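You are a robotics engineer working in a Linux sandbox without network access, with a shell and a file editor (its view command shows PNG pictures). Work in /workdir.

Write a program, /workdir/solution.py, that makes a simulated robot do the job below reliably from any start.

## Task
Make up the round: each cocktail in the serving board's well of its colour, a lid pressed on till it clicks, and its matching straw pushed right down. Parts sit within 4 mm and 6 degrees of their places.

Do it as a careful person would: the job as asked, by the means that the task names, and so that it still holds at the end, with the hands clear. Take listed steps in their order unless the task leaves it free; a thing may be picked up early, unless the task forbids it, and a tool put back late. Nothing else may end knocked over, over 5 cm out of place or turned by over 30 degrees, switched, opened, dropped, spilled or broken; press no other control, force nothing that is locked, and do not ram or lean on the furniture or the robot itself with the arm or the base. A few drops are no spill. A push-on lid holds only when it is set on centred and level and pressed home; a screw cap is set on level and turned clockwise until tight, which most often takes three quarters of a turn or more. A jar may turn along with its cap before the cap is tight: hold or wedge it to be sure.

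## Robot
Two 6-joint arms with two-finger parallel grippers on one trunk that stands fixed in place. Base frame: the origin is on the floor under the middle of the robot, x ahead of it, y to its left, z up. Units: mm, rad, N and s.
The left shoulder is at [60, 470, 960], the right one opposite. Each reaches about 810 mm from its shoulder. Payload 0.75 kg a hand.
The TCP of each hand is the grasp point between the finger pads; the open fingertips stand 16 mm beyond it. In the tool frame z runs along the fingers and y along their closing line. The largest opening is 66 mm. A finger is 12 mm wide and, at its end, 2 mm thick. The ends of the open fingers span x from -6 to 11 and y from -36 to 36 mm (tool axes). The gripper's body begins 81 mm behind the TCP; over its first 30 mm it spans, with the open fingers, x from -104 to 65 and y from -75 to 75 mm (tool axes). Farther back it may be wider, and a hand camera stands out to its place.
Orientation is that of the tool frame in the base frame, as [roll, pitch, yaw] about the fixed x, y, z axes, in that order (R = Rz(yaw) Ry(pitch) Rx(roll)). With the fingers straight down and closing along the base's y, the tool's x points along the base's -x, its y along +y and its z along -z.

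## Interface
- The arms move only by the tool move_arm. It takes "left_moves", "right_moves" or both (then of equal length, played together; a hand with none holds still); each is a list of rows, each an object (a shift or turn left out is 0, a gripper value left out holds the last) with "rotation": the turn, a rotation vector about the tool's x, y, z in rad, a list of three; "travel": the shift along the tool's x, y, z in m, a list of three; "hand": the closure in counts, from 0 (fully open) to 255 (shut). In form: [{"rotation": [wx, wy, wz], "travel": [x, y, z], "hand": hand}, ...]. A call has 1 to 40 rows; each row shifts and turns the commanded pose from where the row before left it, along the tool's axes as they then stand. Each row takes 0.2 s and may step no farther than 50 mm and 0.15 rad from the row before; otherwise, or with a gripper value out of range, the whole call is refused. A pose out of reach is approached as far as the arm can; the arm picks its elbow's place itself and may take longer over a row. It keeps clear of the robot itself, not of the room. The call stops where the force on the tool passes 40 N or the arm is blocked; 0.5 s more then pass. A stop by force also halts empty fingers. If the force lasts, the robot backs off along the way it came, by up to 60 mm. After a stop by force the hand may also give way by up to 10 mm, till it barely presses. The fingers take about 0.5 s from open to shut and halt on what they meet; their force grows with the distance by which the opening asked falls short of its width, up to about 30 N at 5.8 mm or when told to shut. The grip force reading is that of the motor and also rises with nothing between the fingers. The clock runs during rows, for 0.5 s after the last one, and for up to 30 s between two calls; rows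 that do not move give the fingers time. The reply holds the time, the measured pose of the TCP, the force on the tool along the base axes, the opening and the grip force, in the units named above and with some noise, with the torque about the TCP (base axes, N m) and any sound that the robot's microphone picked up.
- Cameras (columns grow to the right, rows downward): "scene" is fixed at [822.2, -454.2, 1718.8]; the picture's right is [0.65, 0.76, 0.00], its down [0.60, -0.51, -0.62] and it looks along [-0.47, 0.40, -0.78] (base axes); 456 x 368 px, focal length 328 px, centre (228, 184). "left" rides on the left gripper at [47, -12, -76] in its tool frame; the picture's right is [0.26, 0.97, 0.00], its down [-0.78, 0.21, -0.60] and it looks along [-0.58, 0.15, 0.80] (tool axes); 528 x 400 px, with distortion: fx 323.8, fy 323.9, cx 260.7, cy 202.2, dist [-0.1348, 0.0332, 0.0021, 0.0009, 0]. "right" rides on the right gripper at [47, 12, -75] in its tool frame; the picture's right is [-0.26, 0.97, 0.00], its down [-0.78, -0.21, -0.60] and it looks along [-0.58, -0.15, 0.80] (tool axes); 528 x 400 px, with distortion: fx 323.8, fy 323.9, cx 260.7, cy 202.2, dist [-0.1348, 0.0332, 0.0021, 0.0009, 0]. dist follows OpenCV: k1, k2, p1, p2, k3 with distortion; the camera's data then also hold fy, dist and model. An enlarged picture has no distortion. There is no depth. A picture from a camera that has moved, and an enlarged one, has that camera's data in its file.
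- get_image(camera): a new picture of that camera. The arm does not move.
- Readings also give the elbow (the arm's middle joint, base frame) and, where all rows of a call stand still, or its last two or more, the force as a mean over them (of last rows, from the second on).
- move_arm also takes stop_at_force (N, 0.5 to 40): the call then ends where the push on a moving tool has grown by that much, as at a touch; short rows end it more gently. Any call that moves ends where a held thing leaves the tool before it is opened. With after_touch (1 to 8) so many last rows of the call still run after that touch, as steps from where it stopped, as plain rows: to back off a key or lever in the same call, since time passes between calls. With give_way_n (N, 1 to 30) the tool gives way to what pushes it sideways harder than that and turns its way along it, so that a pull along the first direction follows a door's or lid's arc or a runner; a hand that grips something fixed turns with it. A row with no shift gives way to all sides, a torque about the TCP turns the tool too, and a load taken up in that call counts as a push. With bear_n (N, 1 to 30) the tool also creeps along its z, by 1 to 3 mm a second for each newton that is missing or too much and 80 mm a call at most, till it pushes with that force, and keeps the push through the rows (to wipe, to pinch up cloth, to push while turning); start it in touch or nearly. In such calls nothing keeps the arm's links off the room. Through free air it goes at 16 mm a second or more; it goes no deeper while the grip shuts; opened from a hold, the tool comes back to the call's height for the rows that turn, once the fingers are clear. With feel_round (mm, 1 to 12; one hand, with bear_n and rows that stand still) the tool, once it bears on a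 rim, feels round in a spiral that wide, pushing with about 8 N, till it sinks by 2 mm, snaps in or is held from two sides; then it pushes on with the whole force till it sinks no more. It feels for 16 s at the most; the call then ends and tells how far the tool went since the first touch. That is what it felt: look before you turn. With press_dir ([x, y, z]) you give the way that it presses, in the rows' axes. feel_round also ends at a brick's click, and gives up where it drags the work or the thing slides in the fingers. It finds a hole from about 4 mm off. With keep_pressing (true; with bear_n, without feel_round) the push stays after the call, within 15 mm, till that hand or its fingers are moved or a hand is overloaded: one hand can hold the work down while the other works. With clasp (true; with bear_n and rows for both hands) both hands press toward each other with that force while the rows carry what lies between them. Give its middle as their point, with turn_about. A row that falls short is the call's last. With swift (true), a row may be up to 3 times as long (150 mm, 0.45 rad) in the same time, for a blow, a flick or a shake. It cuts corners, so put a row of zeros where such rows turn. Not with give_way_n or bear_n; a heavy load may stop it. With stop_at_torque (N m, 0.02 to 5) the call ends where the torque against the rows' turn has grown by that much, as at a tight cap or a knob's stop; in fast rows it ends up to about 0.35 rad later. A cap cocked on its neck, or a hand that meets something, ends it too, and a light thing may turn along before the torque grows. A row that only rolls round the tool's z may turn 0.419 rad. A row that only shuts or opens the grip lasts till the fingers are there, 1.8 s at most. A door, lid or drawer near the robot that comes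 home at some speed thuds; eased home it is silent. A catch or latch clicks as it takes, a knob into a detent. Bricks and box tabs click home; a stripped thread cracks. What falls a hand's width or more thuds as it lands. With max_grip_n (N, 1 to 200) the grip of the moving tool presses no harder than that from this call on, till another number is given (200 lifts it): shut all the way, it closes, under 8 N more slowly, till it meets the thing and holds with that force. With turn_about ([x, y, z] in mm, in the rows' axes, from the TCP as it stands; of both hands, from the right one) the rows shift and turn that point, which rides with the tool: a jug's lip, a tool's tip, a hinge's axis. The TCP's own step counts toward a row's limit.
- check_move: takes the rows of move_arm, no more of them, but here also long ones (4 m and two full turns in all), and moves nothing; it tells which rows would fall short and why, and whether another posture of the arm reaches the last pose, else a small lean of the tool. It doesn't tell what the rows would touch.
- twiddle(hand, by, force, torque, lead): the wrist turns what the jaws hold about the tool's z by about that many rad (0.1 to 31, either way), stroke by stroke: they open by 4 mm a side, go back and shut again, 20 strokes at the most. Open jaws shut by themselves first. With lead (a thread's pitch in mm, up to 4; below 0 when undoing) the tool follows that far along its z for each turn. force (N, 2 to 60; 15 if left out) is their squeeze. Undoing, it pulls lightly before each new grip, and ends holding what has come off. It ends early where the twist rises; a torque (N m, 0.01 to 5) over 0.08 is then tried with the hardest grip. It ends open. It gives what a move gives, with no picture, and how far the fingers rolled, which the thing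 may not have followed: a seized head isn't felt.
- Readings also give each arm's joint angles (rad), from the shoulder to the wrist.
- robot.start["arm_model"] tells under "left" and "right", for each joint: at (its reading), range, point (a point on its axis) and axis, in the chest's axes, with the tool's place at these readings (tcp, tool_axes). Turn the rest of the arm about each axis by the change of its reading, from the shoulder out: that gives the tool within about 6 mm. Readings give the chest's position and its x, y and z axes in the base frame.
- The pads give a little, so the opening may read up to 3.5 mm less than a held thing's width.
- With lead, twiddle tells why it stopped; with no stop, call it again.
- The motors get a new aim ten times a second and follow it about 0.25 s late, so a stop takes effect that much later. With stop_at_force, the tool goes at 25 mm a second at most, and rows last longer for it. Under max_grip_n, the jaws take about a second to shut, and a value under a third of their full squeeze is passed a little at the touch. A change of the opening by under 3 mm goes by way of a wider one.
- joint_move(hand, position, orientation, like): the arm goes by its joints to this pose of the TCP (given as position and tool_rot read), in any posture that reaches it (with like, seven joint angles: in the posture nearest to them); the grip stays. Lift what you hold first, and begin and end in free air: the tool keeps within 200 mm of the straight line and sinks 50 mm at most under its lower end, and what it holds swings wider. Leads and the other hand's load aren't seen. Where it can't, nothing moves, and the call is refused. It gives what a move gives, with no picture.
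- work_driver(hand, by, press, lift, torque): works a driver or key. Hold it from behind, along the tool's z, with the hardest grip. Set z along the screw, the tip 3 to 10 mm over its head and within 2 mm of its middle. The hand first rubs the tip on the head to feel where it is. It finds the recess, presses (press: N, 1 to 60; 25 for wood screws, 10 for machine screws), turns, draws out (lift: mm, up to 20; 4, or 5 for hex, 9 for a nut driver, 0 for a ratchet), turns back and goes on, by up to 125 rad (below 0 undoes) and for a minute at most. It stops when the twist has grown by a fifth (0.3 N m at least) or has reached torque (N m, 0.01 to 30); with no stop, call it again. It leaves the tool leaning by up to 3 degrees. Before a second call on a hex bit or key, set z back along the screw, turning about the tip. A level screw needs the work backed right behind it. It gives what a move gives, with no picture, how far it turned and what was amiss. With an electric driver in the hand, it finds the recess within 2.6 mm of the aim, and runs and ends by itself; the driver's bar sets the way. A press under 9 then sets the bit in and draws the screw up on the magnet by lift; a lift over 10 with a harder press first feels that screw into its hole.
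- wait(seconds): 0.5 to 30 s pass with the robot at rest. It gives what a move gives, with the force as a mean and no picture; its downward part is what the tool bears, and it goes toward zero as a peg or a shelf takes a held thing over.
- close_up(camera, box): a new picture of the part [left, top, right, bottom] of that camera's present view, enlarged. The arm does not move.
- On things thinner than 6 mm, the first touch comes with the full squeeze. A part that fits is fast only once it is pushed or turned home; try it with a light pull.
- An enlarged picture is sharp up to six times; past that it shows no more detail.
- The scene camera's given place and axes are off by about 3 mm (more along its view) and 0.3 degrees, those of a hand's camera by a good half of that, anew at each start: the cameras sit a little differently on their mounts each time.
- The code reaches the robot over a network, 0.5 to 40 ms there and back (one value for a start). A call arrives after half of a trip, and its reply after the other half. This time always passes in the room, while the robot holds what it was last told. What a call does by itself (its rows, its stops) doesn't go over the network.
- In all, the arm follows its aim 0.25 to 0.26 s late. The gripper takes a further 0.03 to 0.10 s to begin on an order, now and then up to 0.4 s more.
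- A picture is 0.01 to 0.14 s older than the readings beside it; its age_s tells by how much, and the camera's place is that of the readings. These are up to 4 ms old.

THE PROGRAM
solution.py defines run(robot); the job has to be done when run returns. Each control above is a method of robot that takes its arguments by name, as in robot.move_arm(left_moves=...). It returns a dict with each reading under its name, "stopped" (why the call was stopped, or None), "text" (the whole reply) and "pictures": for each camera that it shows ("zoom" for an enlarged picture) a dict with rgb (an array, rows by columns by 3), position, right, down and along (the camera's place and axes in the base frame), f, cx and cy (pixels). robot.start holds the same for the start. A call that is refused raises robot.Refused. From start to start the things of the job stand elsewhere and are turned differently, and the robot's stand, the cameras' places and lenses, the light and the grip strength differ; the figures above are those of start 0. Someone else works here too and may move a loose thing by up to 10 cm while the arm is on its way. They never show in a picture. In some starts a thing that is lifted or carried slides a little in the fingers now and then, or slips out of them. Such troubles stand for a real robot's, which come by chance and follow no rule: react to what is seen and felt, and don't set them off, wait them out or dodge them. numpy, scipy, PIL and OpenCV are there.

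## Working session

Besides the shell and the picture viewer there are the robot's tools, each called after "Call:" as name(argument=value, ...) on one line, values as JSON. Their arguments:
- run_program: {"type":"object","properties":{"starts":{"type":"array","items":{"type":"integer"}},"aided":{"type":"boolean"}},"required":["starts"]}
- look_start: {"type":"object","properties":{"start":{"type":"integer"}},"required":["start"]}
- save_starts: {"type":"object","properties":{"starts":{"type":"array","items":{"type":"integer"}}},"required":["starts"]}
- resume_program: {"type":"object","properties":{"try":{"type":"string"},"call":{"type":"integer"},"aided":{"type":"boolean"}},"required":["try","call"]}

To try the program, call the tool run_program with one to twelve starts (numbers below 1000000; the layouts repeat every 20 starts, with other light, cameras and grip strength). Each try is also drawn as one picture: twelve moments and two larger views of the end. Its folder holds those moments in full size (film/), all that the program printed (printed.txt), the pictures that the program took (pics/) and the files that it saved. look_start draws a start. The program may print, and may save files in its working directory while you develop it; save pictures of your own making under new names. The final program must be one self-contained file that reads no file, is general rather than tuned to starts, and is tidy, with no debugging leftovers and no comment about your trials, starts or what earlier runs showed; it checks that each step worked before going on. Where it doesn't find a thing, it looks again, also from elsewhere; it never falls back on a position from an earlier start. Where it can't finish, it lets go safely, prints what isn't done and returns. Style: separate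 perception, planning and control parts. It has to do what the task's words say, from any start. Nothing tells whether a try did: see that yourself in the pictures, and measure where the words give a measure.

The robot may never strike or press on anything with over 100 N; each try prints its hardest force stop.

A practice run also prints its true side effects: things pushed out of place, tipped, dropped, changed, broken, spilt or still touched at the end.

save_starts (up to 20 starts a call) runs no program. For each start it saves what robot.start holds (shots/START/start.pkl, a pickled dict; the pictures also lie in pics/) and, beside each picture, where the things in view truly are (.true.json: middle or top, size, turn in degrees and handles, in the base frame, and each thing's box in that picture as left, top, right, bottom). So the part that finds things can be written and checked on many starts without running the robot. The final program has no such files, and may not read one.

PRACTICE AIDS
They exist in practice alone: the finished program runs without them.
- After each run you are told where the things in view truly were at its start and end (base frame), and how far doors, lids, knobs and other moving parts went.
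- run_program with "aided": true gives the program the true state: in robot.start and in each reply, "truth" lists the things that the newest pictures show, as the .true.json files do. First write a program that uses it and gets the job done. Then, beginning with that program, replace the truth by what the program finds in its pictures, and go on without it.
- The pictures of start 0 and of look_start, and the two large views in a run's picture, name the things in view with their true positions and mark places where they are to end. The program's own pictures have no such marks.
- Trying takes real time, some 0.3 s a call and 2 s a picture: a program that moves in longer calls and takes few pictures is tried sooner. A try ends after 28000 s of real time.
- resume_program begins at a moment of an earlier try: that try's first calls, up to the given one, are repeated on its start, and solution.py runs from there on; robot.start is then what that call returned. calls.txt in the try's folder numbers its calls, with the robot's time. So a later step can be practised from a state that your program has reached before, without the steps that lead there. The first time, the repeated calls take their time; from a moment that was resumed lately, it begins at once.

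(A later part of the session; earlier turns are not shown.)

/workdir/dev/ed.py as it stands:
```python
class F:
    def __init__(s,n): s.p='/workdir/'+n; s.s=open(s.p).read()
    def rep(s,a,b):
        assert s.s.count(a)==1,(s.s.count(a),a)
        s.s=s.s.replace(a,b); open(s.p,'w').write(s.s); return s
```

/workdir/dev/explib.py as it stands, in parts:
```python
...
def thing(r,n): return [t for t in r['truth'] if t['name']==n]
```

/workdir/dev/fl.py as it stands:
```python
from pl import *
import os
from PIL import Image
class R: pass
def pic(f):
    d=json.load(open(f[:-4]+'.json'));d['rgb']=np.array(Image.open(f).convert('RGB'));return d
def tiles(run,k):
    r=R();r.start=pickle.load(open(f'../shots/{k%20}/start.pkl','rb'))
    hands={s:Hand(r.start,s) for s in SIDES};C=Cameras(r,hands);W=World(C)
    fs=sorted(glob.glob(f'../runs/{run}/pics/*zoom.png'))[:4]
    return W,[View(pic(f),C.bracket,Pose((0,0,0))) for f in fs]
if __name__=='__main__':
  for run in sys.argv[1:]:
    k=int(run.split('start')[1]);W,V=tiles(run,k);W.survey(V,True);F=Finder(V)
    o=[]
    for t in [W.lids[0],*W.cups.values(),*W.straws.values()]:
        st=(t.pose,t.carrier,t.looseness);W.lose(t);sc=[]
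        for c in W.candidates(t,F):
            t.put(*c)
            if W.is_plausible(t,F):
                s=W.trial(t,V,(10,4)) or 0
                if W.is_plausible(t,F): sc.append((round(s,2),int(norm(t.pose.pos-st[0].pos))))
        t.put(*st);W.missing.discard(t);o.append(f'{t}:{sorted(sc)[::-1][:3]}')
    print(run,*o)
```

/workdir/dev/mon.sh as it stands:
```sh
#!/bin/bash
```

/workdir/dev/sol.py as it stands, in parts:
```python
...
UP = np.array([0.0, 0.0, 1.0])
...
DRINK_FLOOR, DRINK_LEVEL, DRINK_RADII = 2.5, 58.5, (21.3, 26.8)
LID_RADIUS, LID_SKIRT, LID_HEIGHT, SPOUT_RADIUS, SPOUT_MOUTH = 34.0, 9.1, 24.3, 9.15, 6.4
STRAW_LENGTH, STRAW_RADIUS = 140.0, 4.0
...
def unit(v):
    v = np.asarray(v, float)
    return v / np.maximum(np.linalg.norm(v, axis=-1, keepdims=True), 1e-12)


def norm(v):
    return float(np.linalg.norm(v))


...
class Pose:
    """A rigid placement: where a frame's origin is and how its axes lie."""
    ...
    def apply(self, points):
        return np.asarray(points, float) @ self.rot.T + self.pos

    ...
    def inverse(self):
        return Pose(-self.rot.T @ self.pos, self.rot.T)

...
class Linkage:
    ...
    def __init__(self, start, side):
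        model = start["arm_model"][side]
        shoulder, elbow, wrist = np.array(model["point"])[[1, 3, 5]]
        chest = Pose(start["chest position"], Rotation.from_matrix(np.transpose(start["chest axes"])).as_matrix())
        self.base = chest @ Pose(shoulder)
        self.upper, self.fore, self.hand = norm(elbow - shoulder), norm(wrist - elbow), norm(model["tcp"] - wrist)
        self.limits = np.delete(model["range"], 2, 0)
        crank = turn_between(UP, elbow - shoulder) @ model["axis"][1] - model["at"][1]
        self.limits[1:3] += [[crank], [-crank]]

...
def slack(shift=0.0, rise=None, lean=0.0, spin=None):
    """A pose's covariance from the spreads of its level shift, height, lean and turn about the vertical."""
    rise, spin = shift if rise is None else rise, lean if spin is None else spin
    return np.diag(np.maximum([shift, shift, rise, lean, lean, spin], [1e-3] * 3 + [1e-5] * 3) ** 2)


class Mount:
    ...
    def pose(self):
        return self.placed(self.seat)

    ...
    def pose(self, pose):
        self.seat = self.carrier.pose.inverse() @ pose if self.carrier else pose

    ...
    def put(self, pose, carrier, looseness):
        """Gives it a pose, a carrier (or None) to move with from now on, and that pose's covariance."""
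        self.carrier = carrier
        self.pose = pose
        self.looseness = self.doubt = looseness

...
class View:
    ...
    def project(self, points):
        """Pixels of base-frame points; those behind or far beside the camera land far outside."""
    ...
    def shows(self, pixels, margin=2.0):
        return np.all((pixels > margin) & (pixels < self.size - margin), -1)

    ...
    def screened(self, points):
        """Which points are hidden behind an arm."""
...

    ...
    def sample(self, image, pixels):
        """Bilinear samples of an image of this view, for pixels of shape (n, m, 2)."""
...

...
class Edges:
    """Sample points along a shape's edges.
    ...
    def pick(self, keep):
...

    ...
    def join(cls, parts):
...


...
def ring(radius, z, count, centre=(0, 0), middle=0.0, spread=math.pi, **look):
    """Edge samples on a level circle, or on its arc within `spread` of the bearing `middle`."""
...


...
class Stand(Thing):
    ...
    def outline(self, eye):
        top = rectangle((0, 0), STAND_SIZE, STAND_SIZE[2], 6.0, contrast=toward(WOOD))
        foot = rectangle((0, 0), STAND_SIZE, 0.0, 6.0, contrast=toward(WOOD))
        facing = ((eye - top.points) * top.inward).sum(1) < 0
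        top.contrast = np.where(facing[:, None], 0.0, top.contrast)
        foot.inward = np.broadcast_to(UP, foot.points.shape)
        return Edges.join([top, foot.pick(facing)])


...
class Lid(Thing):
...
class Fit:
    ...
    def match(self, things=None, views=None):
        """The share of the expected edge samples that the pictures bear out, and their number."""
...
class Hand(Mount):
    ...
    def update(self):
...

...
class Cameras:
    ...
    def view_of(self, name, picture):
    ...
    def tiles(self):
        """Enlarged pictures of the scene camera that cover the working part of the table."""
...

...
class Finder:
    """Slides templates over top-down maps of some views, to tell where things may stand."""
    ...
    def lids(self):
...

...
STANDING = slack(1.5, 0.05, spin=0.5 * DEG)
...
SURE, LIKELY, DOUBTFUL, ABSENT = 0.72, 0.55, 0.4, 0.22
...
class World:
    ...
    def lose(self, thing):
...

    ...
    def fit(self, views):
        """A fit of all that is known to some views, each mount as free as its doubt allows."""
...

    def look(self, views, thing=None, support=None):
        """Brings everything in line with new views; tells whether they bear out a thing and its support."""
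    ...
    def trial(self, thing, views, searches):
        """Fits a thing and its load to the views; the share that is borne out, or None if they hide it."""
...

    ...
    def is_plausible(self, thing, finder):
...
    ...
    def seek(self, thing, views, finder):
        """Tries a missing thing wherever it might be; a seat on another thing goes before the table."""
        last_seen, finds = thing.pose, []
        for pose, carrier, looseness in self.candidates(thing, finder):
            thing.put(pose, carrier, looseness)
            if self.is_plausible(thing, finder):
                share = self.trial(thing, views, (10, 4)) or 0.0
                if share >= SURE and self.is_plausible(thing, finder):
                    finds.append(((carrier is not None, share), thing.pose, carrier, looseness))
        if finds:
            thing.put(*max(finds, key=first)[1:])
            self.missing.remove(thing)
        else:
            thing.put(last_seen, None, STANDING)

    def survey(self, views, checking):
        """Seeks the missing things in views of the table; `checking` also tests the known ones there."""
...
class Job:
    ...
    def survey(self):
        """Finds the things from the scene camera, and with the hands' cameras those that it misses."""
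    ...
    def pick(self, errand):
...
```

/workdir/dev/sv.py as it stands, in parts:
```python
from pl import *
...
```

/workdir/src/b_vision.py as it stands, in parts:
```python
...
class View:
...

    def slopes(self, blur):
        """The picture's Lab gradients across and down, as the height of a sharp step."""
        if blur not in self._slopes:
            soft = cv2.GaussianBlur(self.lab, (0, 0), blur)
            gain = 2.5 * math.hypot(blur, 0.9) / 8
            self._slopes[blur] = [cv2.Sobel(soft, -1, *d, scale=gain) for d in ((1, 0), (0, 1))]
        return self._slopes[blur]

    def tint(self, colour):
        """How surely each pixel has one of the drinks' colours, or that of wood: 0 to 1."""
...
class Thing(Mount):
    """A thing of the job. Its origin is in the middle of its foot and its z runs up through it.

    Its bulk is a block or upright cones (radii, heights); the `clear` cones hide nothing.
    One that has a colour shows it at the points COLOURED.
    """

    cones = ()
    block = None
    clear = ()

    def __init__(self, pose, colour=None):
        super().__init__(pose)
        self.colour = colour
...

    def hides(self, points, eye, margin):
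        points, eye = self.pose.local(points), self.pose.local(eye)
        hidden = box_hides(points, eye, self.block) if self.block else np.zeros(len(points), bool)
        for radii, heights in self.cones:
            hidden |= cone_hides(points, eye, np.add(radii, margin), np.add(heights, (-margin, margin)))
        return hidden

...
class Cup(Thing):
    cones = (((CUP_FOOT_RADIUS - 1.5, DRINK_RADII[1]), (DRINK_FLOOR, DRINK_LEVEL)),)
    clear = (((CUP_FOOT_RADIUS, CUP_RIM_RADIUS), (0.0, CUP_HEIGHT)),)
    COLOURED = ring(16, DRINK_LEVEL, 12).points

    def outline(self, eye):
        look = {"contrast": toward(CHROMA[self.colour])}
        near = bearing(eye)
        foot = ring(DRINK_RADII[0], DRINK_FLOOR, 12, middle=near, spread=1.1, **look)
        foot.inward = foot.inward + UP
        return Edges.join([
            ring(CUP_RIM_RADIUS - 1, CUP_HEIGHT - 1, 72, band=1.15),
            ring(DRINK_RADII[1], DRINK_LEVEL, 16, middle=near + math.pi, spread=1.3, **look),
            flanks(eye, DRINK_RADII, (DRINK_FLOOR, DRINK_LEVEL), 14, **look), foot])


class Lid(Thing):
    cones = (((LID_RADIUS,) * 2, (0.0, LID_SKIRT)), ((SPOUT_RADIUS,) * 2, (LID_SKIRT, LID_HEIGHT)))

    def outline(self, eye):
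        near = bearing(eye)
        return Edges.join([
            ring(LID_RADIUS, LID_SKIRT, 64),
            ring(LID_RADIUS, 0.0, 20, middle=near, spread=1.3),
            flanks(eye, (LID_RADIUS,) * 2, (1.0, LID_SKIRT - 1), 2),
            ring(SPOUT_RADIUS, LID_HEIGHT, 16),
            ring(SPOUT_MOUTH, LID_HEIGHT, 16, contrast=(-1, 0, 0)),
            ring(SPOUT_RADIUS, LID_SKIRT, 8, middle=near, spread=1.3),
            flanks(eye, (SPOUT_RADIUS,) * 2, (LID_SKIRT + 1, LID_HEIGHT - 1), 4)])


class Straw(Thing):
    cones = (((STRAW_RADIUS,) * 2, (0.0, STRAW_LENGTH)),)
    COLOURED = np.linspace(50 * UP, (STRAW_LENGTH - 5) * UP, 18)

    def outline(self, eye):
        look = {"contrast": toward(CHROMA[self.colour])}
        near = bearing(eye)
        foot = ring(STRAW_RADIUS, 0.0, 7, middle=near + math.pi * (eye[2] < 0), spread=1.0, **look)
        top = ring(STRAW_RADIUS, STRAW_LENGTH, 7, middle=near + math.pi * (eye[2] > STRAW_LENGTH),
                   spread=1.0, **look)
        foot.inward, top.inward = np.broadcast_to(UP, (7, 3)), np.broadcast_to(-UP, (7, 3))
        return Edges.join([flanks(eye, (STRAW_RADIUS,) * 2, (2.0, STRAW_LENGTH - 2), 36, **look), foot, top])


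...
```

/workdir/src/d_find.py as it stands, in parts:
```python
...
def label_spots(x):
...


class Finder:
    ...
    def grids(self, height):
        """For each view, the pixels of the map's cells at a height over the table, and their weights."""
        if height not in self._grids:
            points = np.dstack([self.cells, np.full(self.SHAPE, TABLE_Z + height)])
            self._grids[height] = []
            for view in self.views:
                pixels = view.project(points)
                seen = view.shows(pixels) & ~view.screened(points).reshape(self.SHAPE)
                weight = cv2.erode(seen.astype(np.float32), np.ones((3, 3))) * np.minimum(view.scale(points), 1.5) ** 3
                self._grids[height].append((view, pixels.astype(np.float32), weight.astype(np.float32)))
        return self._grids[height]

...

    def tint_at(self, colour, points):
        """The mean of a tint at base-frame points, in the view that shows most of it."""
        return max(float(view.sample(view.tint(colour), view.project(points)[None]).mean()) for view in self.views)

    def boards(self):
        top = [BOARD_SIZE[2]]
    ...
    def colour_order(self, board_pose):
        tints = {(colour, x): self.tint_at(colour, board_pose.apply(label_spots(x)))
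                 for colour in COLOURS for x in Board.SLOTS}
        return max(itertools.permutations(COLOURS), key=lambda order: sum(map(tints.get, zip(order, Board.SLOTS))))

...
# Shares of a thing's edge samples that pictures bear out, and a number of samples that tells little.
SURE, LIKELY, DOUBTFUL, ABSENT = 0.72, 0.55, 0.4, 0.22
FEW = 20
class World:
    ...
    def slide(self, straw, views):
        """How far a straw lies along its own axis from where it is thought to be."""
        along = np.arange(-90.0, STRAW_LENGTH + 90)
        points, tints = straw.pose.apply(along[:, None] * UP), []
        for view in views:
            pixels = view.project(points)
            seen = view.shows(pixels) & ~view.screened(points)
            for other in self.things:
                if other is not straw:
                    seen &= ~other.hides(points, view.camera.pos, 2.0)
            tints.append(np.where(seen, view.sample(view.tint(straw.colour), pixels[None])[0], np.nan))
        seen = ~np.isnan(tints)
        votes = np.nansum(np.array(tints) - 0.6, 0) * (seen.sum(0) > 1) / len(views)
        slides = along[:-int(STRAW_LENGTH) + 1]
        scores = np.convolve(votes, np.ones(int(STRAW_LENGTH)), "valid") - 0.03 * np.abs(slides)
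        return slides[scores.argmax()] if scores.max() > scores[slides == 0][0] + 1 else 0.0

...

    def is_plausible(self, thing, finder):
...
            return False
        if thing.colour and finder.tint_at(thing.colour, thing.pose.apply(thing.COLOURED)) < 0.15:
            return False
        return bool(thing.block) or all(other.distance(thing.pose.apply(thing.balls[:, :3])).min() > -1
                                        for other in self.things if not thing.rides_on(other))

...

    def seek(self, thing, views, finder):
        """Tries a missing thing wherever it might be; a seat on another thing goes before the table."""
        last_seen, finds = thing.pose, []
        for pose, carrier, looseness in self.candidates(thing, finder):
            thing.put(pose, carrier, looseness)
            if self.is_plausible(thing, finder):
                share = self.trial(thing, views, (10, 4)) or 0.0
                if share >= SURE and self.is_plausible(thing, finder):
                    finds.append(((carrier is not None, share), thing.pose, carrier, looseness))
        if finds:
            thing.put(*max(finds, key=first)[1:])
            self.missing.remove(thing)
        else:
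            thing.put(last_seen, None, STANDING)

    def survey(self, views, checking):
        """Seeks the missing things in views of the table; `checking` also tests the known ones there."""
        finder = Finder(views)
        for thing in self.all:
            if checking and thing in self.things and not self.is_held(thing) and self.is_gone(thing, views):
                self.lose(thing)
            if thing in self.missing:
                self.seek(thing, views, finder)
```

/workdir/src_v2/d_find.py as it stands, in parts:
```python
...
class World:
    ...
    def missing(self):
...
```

View /workdir/view/a.png

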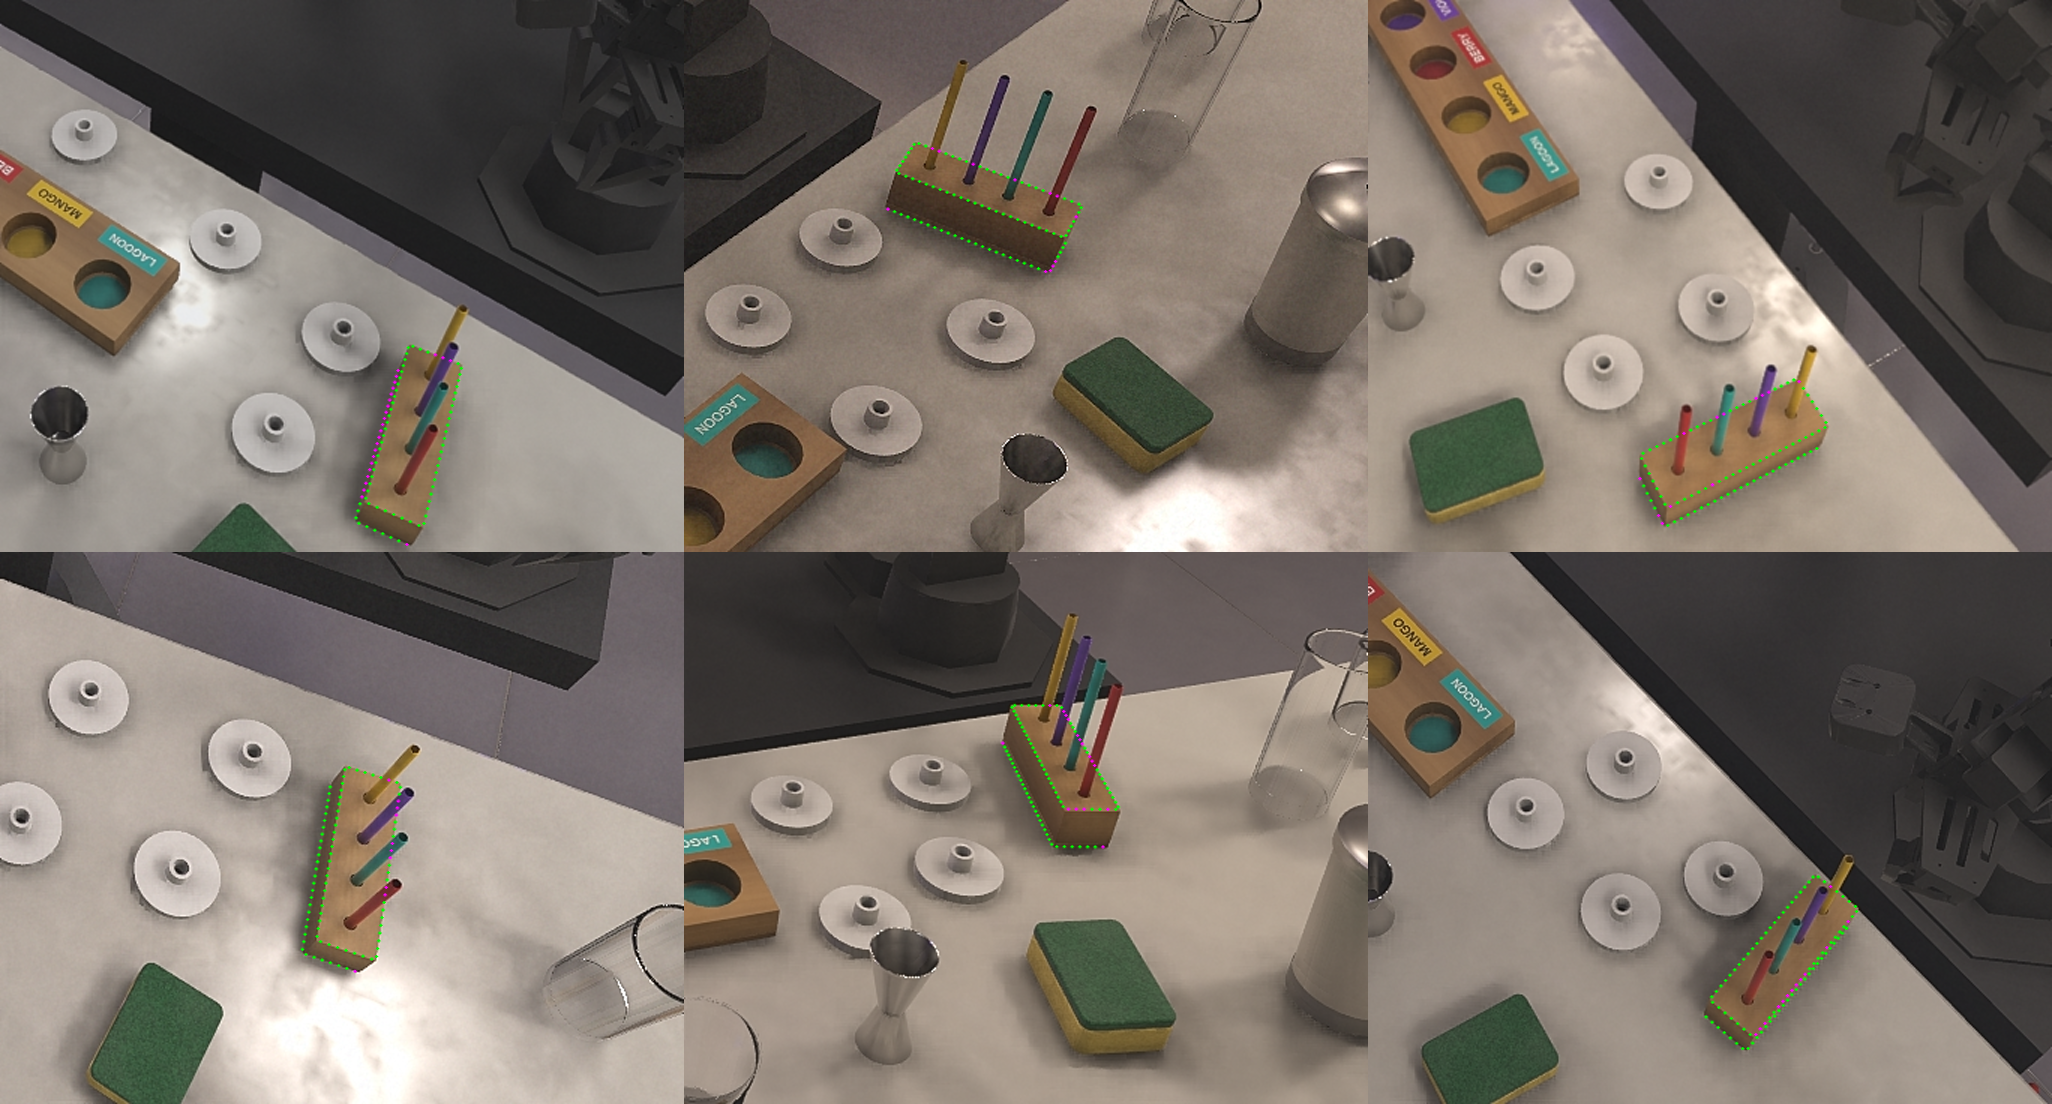

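```bash
cd /workdir/dev; python - <<'EOF'
from ed import F
f=F('src/b_vision.py')
f.rep('''        facing = ((eye - top.points) * top.inward).sum(1) < 0
        top.contrast = np.where(facing[:, None], 0.0, top.contrast)
        foot.inward = np.broadcast_to(UP, foot.points.shape)
        return Edges.join([top, foot.pick(facing)])''','''        facing = -(unit(eye - top.points) * top.inward).sum(1)
        top.contrast = np.where(facing[:, None] > 0, 0.0, top.contrast)
        foot.inward = np.broadcast_to(UP, foot.points.shape)
        return Edges.join([top, foot.pick(facing > 0.15)])''')
f=F('src/d_find.py')
f.rep('''        last_seen, finds = thing.pose, []
''','''        last_seen, finds = thing.pose, []
        least = SURE if isinstance(thing, Lid) else LIKELY  # glassware can pass for a lid
''')
f.rep('if share >= SURE and self.is_plausible','if share >= least and self.is_plausible')
EOF
./build.sh; cat > lk.py <<'EOF'
from fl import *
import sol
def load(f):
    class U(pickle.Unpickler):
        def persistent_load(s,k): return None if k=='_robot' else getattr(sol,k)
    return U(open(f,'rb')).load()
def handview(W,f):
    C=W.cameras;p=pic(f);side='left' if 'left' in f else 'right';h=C.hands[side]
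    cam=Pose(p['position'],Rotation.from_matrix(np.column_stack([p[k] for k in('right','down','along')])).as_matrix())
    h.read=cam@(C.mending[side].inverse()@C.whole[side].offset).inverse();h.gap=66.;h.update();h.doubt=h.doubt+slack(3,lean=.01)
    return C.view_of(side,p)
if __name__=='__main__':
    run=sys.argv[1];J=load(sorted(glob.glob(f'../runs/{run}/ck*.pkl'))[0]);W=J.world
    _,V=tiles(run,int(run.split('start')[1]))
    for v in V:v.mount=W.cameras.bracket
    W.survey(V,False);print(W.missing)
    fs=[f for f in sorted(glob.glob(f'../runs/{run}/pics/*.png'))[3:] if 'zoom' not in f][:10]
    for f in fs:
        v=handview(W,f);ok=W.look([v]);F=Finder([v]);o=[]
        for t in W.all:
            n=W.fit([v]).match([t])[1]
            if n<20: continue
            st=(t.pose,t.carrier,t.looseness);W.lose(t);W.seek(t,[v],F)
            r='NO' if t in W.missing else f'{norm(t.pose.pos-st[0].pos):.0f}'
            t.put(*st);W.missing.discard(t);o.append(f'{(t.colour or "")[:1]}{type(t).__name__[:3]}/{n}:{r}')
        print(f[-13:],ok,*o)
EOF
python lk.py 016_start9; grep -h "sink from" ../runs/016_start*/log.txt | awk '{print $(NF-2), $NF}' | sort -n | awk '{k=($1>40)?"cup":($1>12)?"lid":"straw"; a[k]=a[k]" "$2} END{for(k in a)print k,a[k]}'
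```

```text
set()
/010_left.png True Boa/290:0 Sta/79:1 pCup/32:NO rCup/123:5 yCup/33:NO tCup/128:4 Lid/136:0 Lid/136:0 Lid/46:NO Lid/113:1 pStr/51:3 rStr/48:4 yStr/58:2 tStr/49:2
012_right.png True Boa/290:1 Sta/50:NO pCup/128:1 rCup/77:NO yCup/128:0 tCup/128:1 Lid/25:NO Lid/34:NO Lid/40:NO Lid/130:1 pStr/63:1 rStr/63:2 yStr/20:1 tStr/63:2
/015_left.png True Sta/52:0 Lid/113:0 Lid/48:NO Lid/30:NO pStr/63:3 rStr/41:1 yStr/63:1 tStr/63:1
/017_left.png True Boa/68:NO Sta/37:NO Lid/136:1 Lid/136:0 Lid/136:0 Lid/136:1 yStr/43:2
/020_left.png True Boa/227:1 Lid/88:NO Lid/136:1 Lid/136:0 Lid/107:1
/023_left.png True Boa/51:NO Lid/54:NO Lid/113:0 Lid/136:0 rStr/44:1
027_right.png True pCup/71:0 rCup/83:1 yCup/81:1
029_right.png True pCup/128:1 rCup/67:1 yCup/87:1 tCup/128:0 Lid/48:427
032_right.png True Boa/223:0 pCup/113:1 rCup/24:NO Lid/128:0
035_right.png True Boa/42:NO pCup/114:0 rCup/126:0 yCup/23:NO tCup/128:1
straw  76.4 74.8 77.4 74.9 60.4 61.1 59.8 60.2 125.8 125.8 126.6 58.9 60.1 126.7 127.7 128.9 62.1 77.4 126.5 128.2 128.1 129.5 125.7 126.6 127.0 127.3 127.8 127.8
lid  20.5 18.0 18.0 18.6 18.6 18.7 19.5 19.5 19.7 19.7 19.7 20.1 20.2 21.1 18.9 19.1 19.1 19.6 21.0 18.2 19.6 20.1 19.6 20.3 21.2 18.4 19.9 19.9 20.3 20.3 20.5 20.9 18.2 19.6 20.5
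cup  43.7 46.7 50.1 50.6 50.6 51.4 52.0 52.6 50.4 51.5 51.1 51.2 51.3 52.0 53.1 53.9 53.1 51.1 50.2 51.2 51.6 50.5 50.1 51.0 51.2 51.3 51.8 51.6 51.2 51.5 52.9 52.9 52.2 52.5
```

```bash
cd /workdir; grep -B7 -A8 "pinch 43.7\|pinch 46.7" runs/016_start*/log.txt | cut -d/ -f2- | sed 's/log.txt//' | cut -c1-190; grep -h "moved" runs/016_start*/log.txt | python -c "
import sys,re,numpy as np
A=np.array([[float(x) for x in re.findall(r'-?\d+\.\d*',l)][1:4] for l in sys.stdin])
r=np.hypot(A[:,0],A[:,1])
for lo,hi in((-9,5),(5,12),(12,19),(19,30),(30,75),(75,90),(90,200)):
    m=(A[:,2]>lo)&(A[:,2]<=hi);print(lo,hi,m.sum(),np.percentile(r[m],[50,90,100]).round(1))"
```

```text
016_start3/-  13.0  sight f2 True right [ -4.5 -18.2  -0.4  -2.    0.5  -3.6] 0.92/1008
016_start3/-  13.0  survey f3 missing [] 0.95 0.97 0.82 0.81 0.95 0.90 0.83 0.84 0.86 0.84 0.94 0.92 0.94 1.00
016_start3/-  43.6 PICK right teal cup cost 4.0 tilt 50 az 91 h 52.0 to board [446.2 131.7 856.2] True
016_start3/-  47.8  look f4 ok teal cup [ 448.3 -231.8  889. ] ln0.0 T[ 4.7 12.8 -0. ]/0 m0.83/118
016_start3/-  51.1  look f5 ok teal cup [ 448.2 -231.8  889. ] ln0.0 T[ 4.8 12.8 -0. ]/0 m0.71/113 [board 0.32/101]
016_start3/-  61.5  look f6 ok teal cup [ 437.5  129.3 1004.4] ln1.7 T[ 4.5 11.7 -0.4]/2 m0.96/93,0.82/80,0.74/84 board [435.1   3.  864.2] ln0.0 T[ 4.9 11.  -0.2]/0 m0.99/169,0.99/115,0.00/
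016_start3/-  66.2  look f7 ok teal cup [444.7 131.4 927.4] ln0.7 T[ 5.3 11.6 -1.4]/1 m0.92/93,0.94/71,0.65/84 board [435.1   3.1 864.2] ln0.0 T[ 4.9 10.9 -0.2]/0 m0.95/113,0.95/96,0.86/7
016_start3/:  66.2   sink from [-1.6 -0.7 32.2] gap 49.6 pinch 43.7
016_start3/-  67.8    moved [ 1.5 -0.9 28. ] [-3.9 -4.5 -0.2]
016_start3/-  68.7    moved [ 0.  -1.4 21.8] [ -7.6 -10.8  -2. ]
016_start3/-  69.6    moved [ 0.  -0.1 26. ] [ -9.5 -13.9  -1.9]
016_start3/-  71.3    moved [-0.8  1.2 11.9] [ 7.7 12.1 -1.9]
016_start3/-  72.3    moved [ 0.  -1.1  3.9] [-2.2 -3.5  0.3]
016_start3/-  73.4    press 2.0 [-0.4 -1.7  0.5] [0.2 1.5 1.1]
016_start3/-  74.5    press 4.0 [-0.4 -2.1 -0.6] [-3.7 -5.6  2.8]
016_start3/-  75.8    press 0.0 [-0.4 -1.9 -0.5] [-3.4 -4.4  0.3]
--
016_start9/- 158.6  look f29 ok teal cup [450.4 159.2 894.9] ln0.4 T[ 0.6 -4.2  0.1]/0 m0.78/86,0.92/106,0.92/106
016_start9/- 158.6   placed [-1.3  0.7  0. ] holds True
016_start9/- 163.2 PICK right yellow cup cost 1.1 tilt 40 az 45 h 52.0 to board [451.6  72.6 855.9] True
016_start9/- 167.8  look f30 ok yellow cup [ 368.8 -385.2  889. ] ln0.0 T[-0.8 -3.8  0. ]/0 m0.97/116
016_start9/- 170.7  look f31 ok yellow cup [ 368.6 -385.4  889. ] ln0.0 T[-0.6 -3.6  0. ]/0 m0.85/118
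016_start9/- 181.9  look f32 ok yellow cup [452.4  73.  992.3] ln0.5 T[ 0.6 -4.  -0.3]/0 m0.94/93,0.95/74,0.64/89 board [440.6  29.6 863.9] ln0.0 T[ 0.4 -3.6  0.1]/0 m0.98/212,0.94/154,0.00/
016_start9/- 185.8  look f33 ok yellow cup [451.7  72.9 925. ] ln0.1 T[ 0.3 -3.9 -0. ]/0 m0.94/95,0.90/72,0.67/90 board [440.6  29.5 863.9] ln0.0 T[ 0.4 -3.5  0.1]/0 m0.94/116,1.00/122,0.90/
016_start9/: 185.8   sink from [ 0.   0.2 30.1] gap 51.0 pinch 46.7
016_start9/- 187.5    moved [-0.3 -0.1 25. ] [-0.1  0.9  1.7]
016_start9/- 189.2    moved [ 0.   0.4 14.9] [0.  1.6 2.1]
016_start9/- 190.4    moved [-0.5 -0.7  1.8] [2.2 1.5 2.2]
016_start9/- 191.5    press 2.0 [-0.3 -1.5 -0.2] [-1.9 -3.1  2.7]
016_start9/- 192.6    press 4.0 [-0.3 -1.5 -0.3] [-3.9 -5.9  4.1]
016_start9/- 193.9    press 0.0 [-0.3 -1.2 -0.2] [-2.  -3.6  1.1]
016_start9/- 193.9   sunk True [-0.3 -1.2 -0.2] 
016_start9/- 196.8  look f34 ok yellow cup [451.6  71.3 894.7] ln0.2 T[ 0.4 -3.3  0.3]/0 m0.92/106,0.83/94,0.89/106
-9 5 99 [1.  2.  2.6]
5 12 81 [1.  1.9 2.5]
12 19 32 [1.  1.6 2.6]
19 30 77 [1.  1.8 3.5]
30 75 40 [0.6 1.1 1.6]
75 90 28 [0.8 1.5 3. ]
90 200 56 [1.  2.  2.7]
```

```bash
cd /workdir/dev; cat > fl2.py <<'EOF'
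from lk import *
def dark(t,views):
    o=[]
    for v in views:
        P=v.project(t.pose.apply(np.vstack([ring(2,LID_HEIGHT,4).points,ring(24,LID_SKIRT,24).points])))
        if v.shows(P[:4]).all() and not v.screened(t.pose.apply([UP*LID_HEIGHT]))[0]:
            L=v.sample(v.lab,P[None])[0];ok=v.shows(P[4:]);D=L[4:][ok]
            o.append((L[:4,0].mean()/np.median(D[:,0]),np.median(np.abs(D[:,0]/np.median(D[:,0])-1))))
    return min(o,default=(9,9))
TR=[];FA=[]
for run in sys.argv[1:]:
    J=load(sorted(glob.glob(f'../runs/{run}/ck*.pkl'))[0]);W=J.world
    _,V=tiles(run,int(run.split('start')[1]))
    for v in V:v.mount=W.cameras.bracket
    fs=[f for f in sorted(glob.glob(f'../runs/{run}/pics/*.png'))[3:] if 'zoom' not in f][:10 if run=='016_start9' else 2]
    for f in [None]+fs:
        if f: V=[handview(W,f)];W.look(V)
        F=Finder(V);t=Lid(Pose((0,0,0)));W.all.append(t);W.missing.add(t)
        for p in F.lids():
            t.put(p,None,STANDING);s=W.trial(t,V,(10,4)) or 0
            d=min(norm(l.pose.pos-t.pose.pos) for l in W.lids)
            if d<6: TR.append((s,*dark(t,V)))
            elif s>.5 and W.is_plausible(t,F): FA.append((s,*dark(t,V)))
        W.all.pop();W.missing.discard(t)
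np.set_printoptions(precision=2)
TR=np.array(TR);print(len(TR),np.percentile(TR[(TR[:,1]<9)&(TR[:,0]>.5)],[0,5,50,95,100],axis=0));print(np.array(sorted(FA)))
EOF
python fl2.py 016_start9 016_start2 016_start3 016_start5 016_start6 016_start8 016_start10 016_start11
```

```text
79 [[0.58 0.33 0.01]
 [0.58 0.35 0.01]
 [0.67 0.44 0.02]
 [0.91 0.5  0.03]
 [1.   0.51 0.03]]
[[0.51 1.03 0.04]
 [0.51 1.21 0.06]
 [0.51 0.61 0.06]
 [0.53 1.04 0.04]
 [0.53 0.91 0.04]
 [0.53 0.64 0.08]
 [0.53 0.99 0.06]
 [0.53 1.46 0.19]
 [0.53 1.13 0.18]
 [0.54 0.59 0.05]
 [0.54 1.06 0.08]
 [0.56 0.57 0.04]
 [0.57 1.04 0.06]
 [0.57 1.18 0.09]
 [0.58 1.05 0.17]
 [0.58 0.96 0.05]
 [0.58 1.05 0.27]
 [0.61 1.1  0.07]
 [0.62 0.99 0.03]
 [0.62 1.01 0.04]
 [0.62 1.   0.09]
 [0.71 0.47 0.07]
 [0.72 1.02 0.03]]
```

```bash
cd /workdir/dev; python - <<'EOF'
from ed import F
f=F('src/b_vision.py')
f.rep('''    One that has a colour shows it at the points COLOURED.
''','')
f.rep('''    def hides(self, points, eye, margin):''','''    def looks_right(self, view):
        """Whether a view has the thing's own colours where the thing is put."""
        return True

    def hides(self, points, eye, margin):''')
f.rep('''    COLOURED = ring(16, DRINK_LEVEL, 12).points
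''','''
    def looks_right(self, view):
        return view.at(view.tint(self.colour), self.pose.apply(ring(16, DRINK_LEVEL, 12).points)).mean() > 0.15
''')
f.rep('''    COLOURED = np.linspace(50 * UP, (STRAW_LENGTH - 5) * UP, 18)
''','''
    def looks_right(self, view):
        return view.at(view.tint(self.colour), self.pose.apply(np.linspace(50, 135, 18)[:, None] * UP)).mean() > 0.15
''')
f.rep('''((SPOUT_RADIUS,) * 2, (LID_SKIRT, LID_HEIGHT)))
''','''((SPOUT_RADIUS,) * 2, (LID_SKIRT, LID_HEIGHT)))

    def looks_right(self, view):
        """Unlike glassware, it is an even disc with a dark mouth."""
        mouth, disc = (view.at(view.lab, self.pose.apply(ring(radius, z, 24).points))[:, 0]
                       for radius, z in ((2, LID_HEIGHT), (24, LID_SKIRT)))
        light = np.median(disc)
        return mouth.mean() < 0.66 * light and np.median(np.abs(disc - light)) < 0.06 * light
''')
f.rep('''    def slopes(self, blur):''','''    def at(self, image, points):
        """Samples of an image of this view at base-frame points."""
        return self.sample(image, self.project(points)[None])[0]

    def slopes(self, blur):''')
f=F('src/d_find.py')
f.rep('''    def tint_at(self, colour, points):
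        """The mean of a tint at base-frame points, in the view that shows most of it."""
        return max(float(view.sample(view.tint(colour), view.project(points)[None]).mean()) for view in self.views)

''','')
f.rep('''        tints = {(colour, x): self.tint_at(colour, board_pose.apply(label_spots(x)))
''','''        tints = {(colour, x): max(view.at(view.tint(colour), board_pose.apply(label_spots(x))).mean()
                                  for view in self.views)
''')
f.rep('view.sample(view.tint(straw.colour), pixels[None])[0]','view.at(view.tint(straw.colour), points)')
f.rep('''            pixels = view.project(points)
            seen = view.shows(pixels) & ~view.screened(points)
            for other''','''            seen = view.shows(view.project(points)) & ~view.screened(points)
            for other''')
f.rep('''    def is_plausible(self, thing, finder):
        """Whether a thing has its colour where it is put, has room there and was not sought there in vain."""
        misses = sum(isinstance(thing, kind) and norm(spot - thing.pose.pos) < 15 for kind, spot in self.refuted)
        if misses > 1 and thing.carrier is None:
            return False
        if thing.colour and finder.tint_at(thing.colour, thing.pose.apply(thing.COLOURED)) < 0.15:
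            return False
''','''    def is_plausible(self, thing, views):
        """Whether a thing looks right where it is put, has room there and was not sought there in vain."""
        misses = sum(isinstance(thing, kind) and norm(spot - thing.pose.pos) < 15 for kind, spot in self.refuted)
        if (misses > 1 and thing.carrier is None) or not any(map(thing.looks_right, views)):
            return False
''')
f.rep('''        least = SURE if isinstance(thing, Lid) else LIKELY  # glassware can pass for a lid
''','')
f.rep('''            if self.is_plausible(thing, finder):
                share = self.trial(thing, views, (10, 4)) or 0.0
                if share >= least and self.is_plausible(thing, finder):
                    finds.append(((carrier is not None, share), thing.pose, carrier, looseness))
''','''            share = self.trial(thing, finder.views, (10, 4)) or 0.0
            if share >= SURE and self.is_plausible(thing, finder.views):
                finds.append(((carrier is not None, share), thing.pose, carrier, looseness))
''')
f.rep('def seek(self, thing, views, finder):','def seek(self, thing, finder):')
f.rep('self.seek(thing, views, finder)','self.seek(thing, finder)')
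f.rep('SURE, LIKELY, DOUBTFUL, ABSENT = 0.72','SURE, LIKELY, DOUBTFUL, ABSENT = 0.6')
EOF
./mk.sh; sed -i 's/W.seek(t,\[v\],F)/W.seek(t,F)/' lk.py; python lk.py 016_start9; time python sv.py 0 1 2 4 5 6 7 8 9 13 14 19
cat > bgmock.sh <<'EOF'
#!/bin/bash
rm -rf /tmp/mk; mkdir /tmp/mk; cp /workdir/dev/{sol,util,mock}.py /tmp/mk; sed -i "s#/workdir/dev#/tmp/mk#" /tmp/mk/util.py; cd /tmp/mk; nice python mock.py $@ > /tmp/mock.txt 2>&1
EOF
chmod +x bgmock.sh; nohup ./bgmock.sh > /dev/null 2>&1 &
nohup ./mon.sh > /dev/null 2>&1 &
```

```text
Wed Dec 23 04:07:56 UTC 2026
set()
/010_left.png True Boa/290:0 Sta/79:1 pCup/32:NO rCup/123:NO yCup/33:NO tCup/128:4 Lid/136:0 Lid/136:0 Lid/46:NO Lid/113:1 pStr/51:3 rStr/48:4 yStr/58:2 tStr/49:2
012_right.png True Boa/290:1 Sta/50:NO pCup/128:1 rCup/77:NO yCup/128:0 tCup/128:1 Lid/25:NO Lid/34:NO Lid/40:NO Lid/130:NO pStr/63:1 rStr/63:2 yStr/20:1 tStr/63:2
/015_left.png True Sta/52:0 Lid/113:0 Lid/48:NO Lid/30:NO pStr/63:3 rStr/41:1 yStr/63:1 tStr/63:1
/017_left.png True Boa/68:NO Sta/37:NO Lid/136:1 Lid/136:0 Lid/136:0 Lid/136:1 yStr/43:2
/020_left.png True Boa/227:1 Lid/88:NO Lid/136:1 Lid/136:0 Lid/107:1
/023_left.png True Boa/51:NO Lid/54:NO Lid/113:0 Lid/136:0 rStr/44:1
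027_right.png True pCup/71:0 rCup/83:1 yCup/81:1
029_right.png True pCup/128:1 rCup/67:1 yCup/87:1 tCup/128:0 Lid/48:NO
032_right.png True Boa/223:0 pCup/113:1 rCup/24:NO Lid/128:0
035_right.png True Boa/42:NO pCup/114:0 rCup/126:0 yCup/23:NO tCup/128:1
0 ['NO purple straw', 'NO teal straw'] teal 6s
1 [] teal 7s
2 [] teal 6s
4 ['BAD purple cup 15', 'BAD red cup 15', 'BAD yellow cup 26', 'BAD teal cup 14'] teal 6s
5 ['NO stand', 'NO purple straw', 'NO red straw', 'NO yellow straw', 'NO teal straw'] teal 4s
6 ['BAD stand 15', 'BAD purple cup 12', 'BAD yellow cup 12', 'BAD lid 13', 'BAD lid 14', 'NO lid', 'BAD purple straw 14', 'BAD red straw 14', 'BAD yellow straw 14', 'NO teal straw'] teal 6s
7 ['NO purple straw'] teal 7s
8 [] teal 7s
9 [] teal 6s
13 ['BAD purple cup 12', 'BAD red cup 13', 'BAD yellow cup 14'] teal 9s
14 ['NO yellow cup'] teal 6s
19 ['NO purple cup', 'NO yellow cup'] teal 5s
real	1m15.356s
user	1m12.986s
sys	0m2.879s
```

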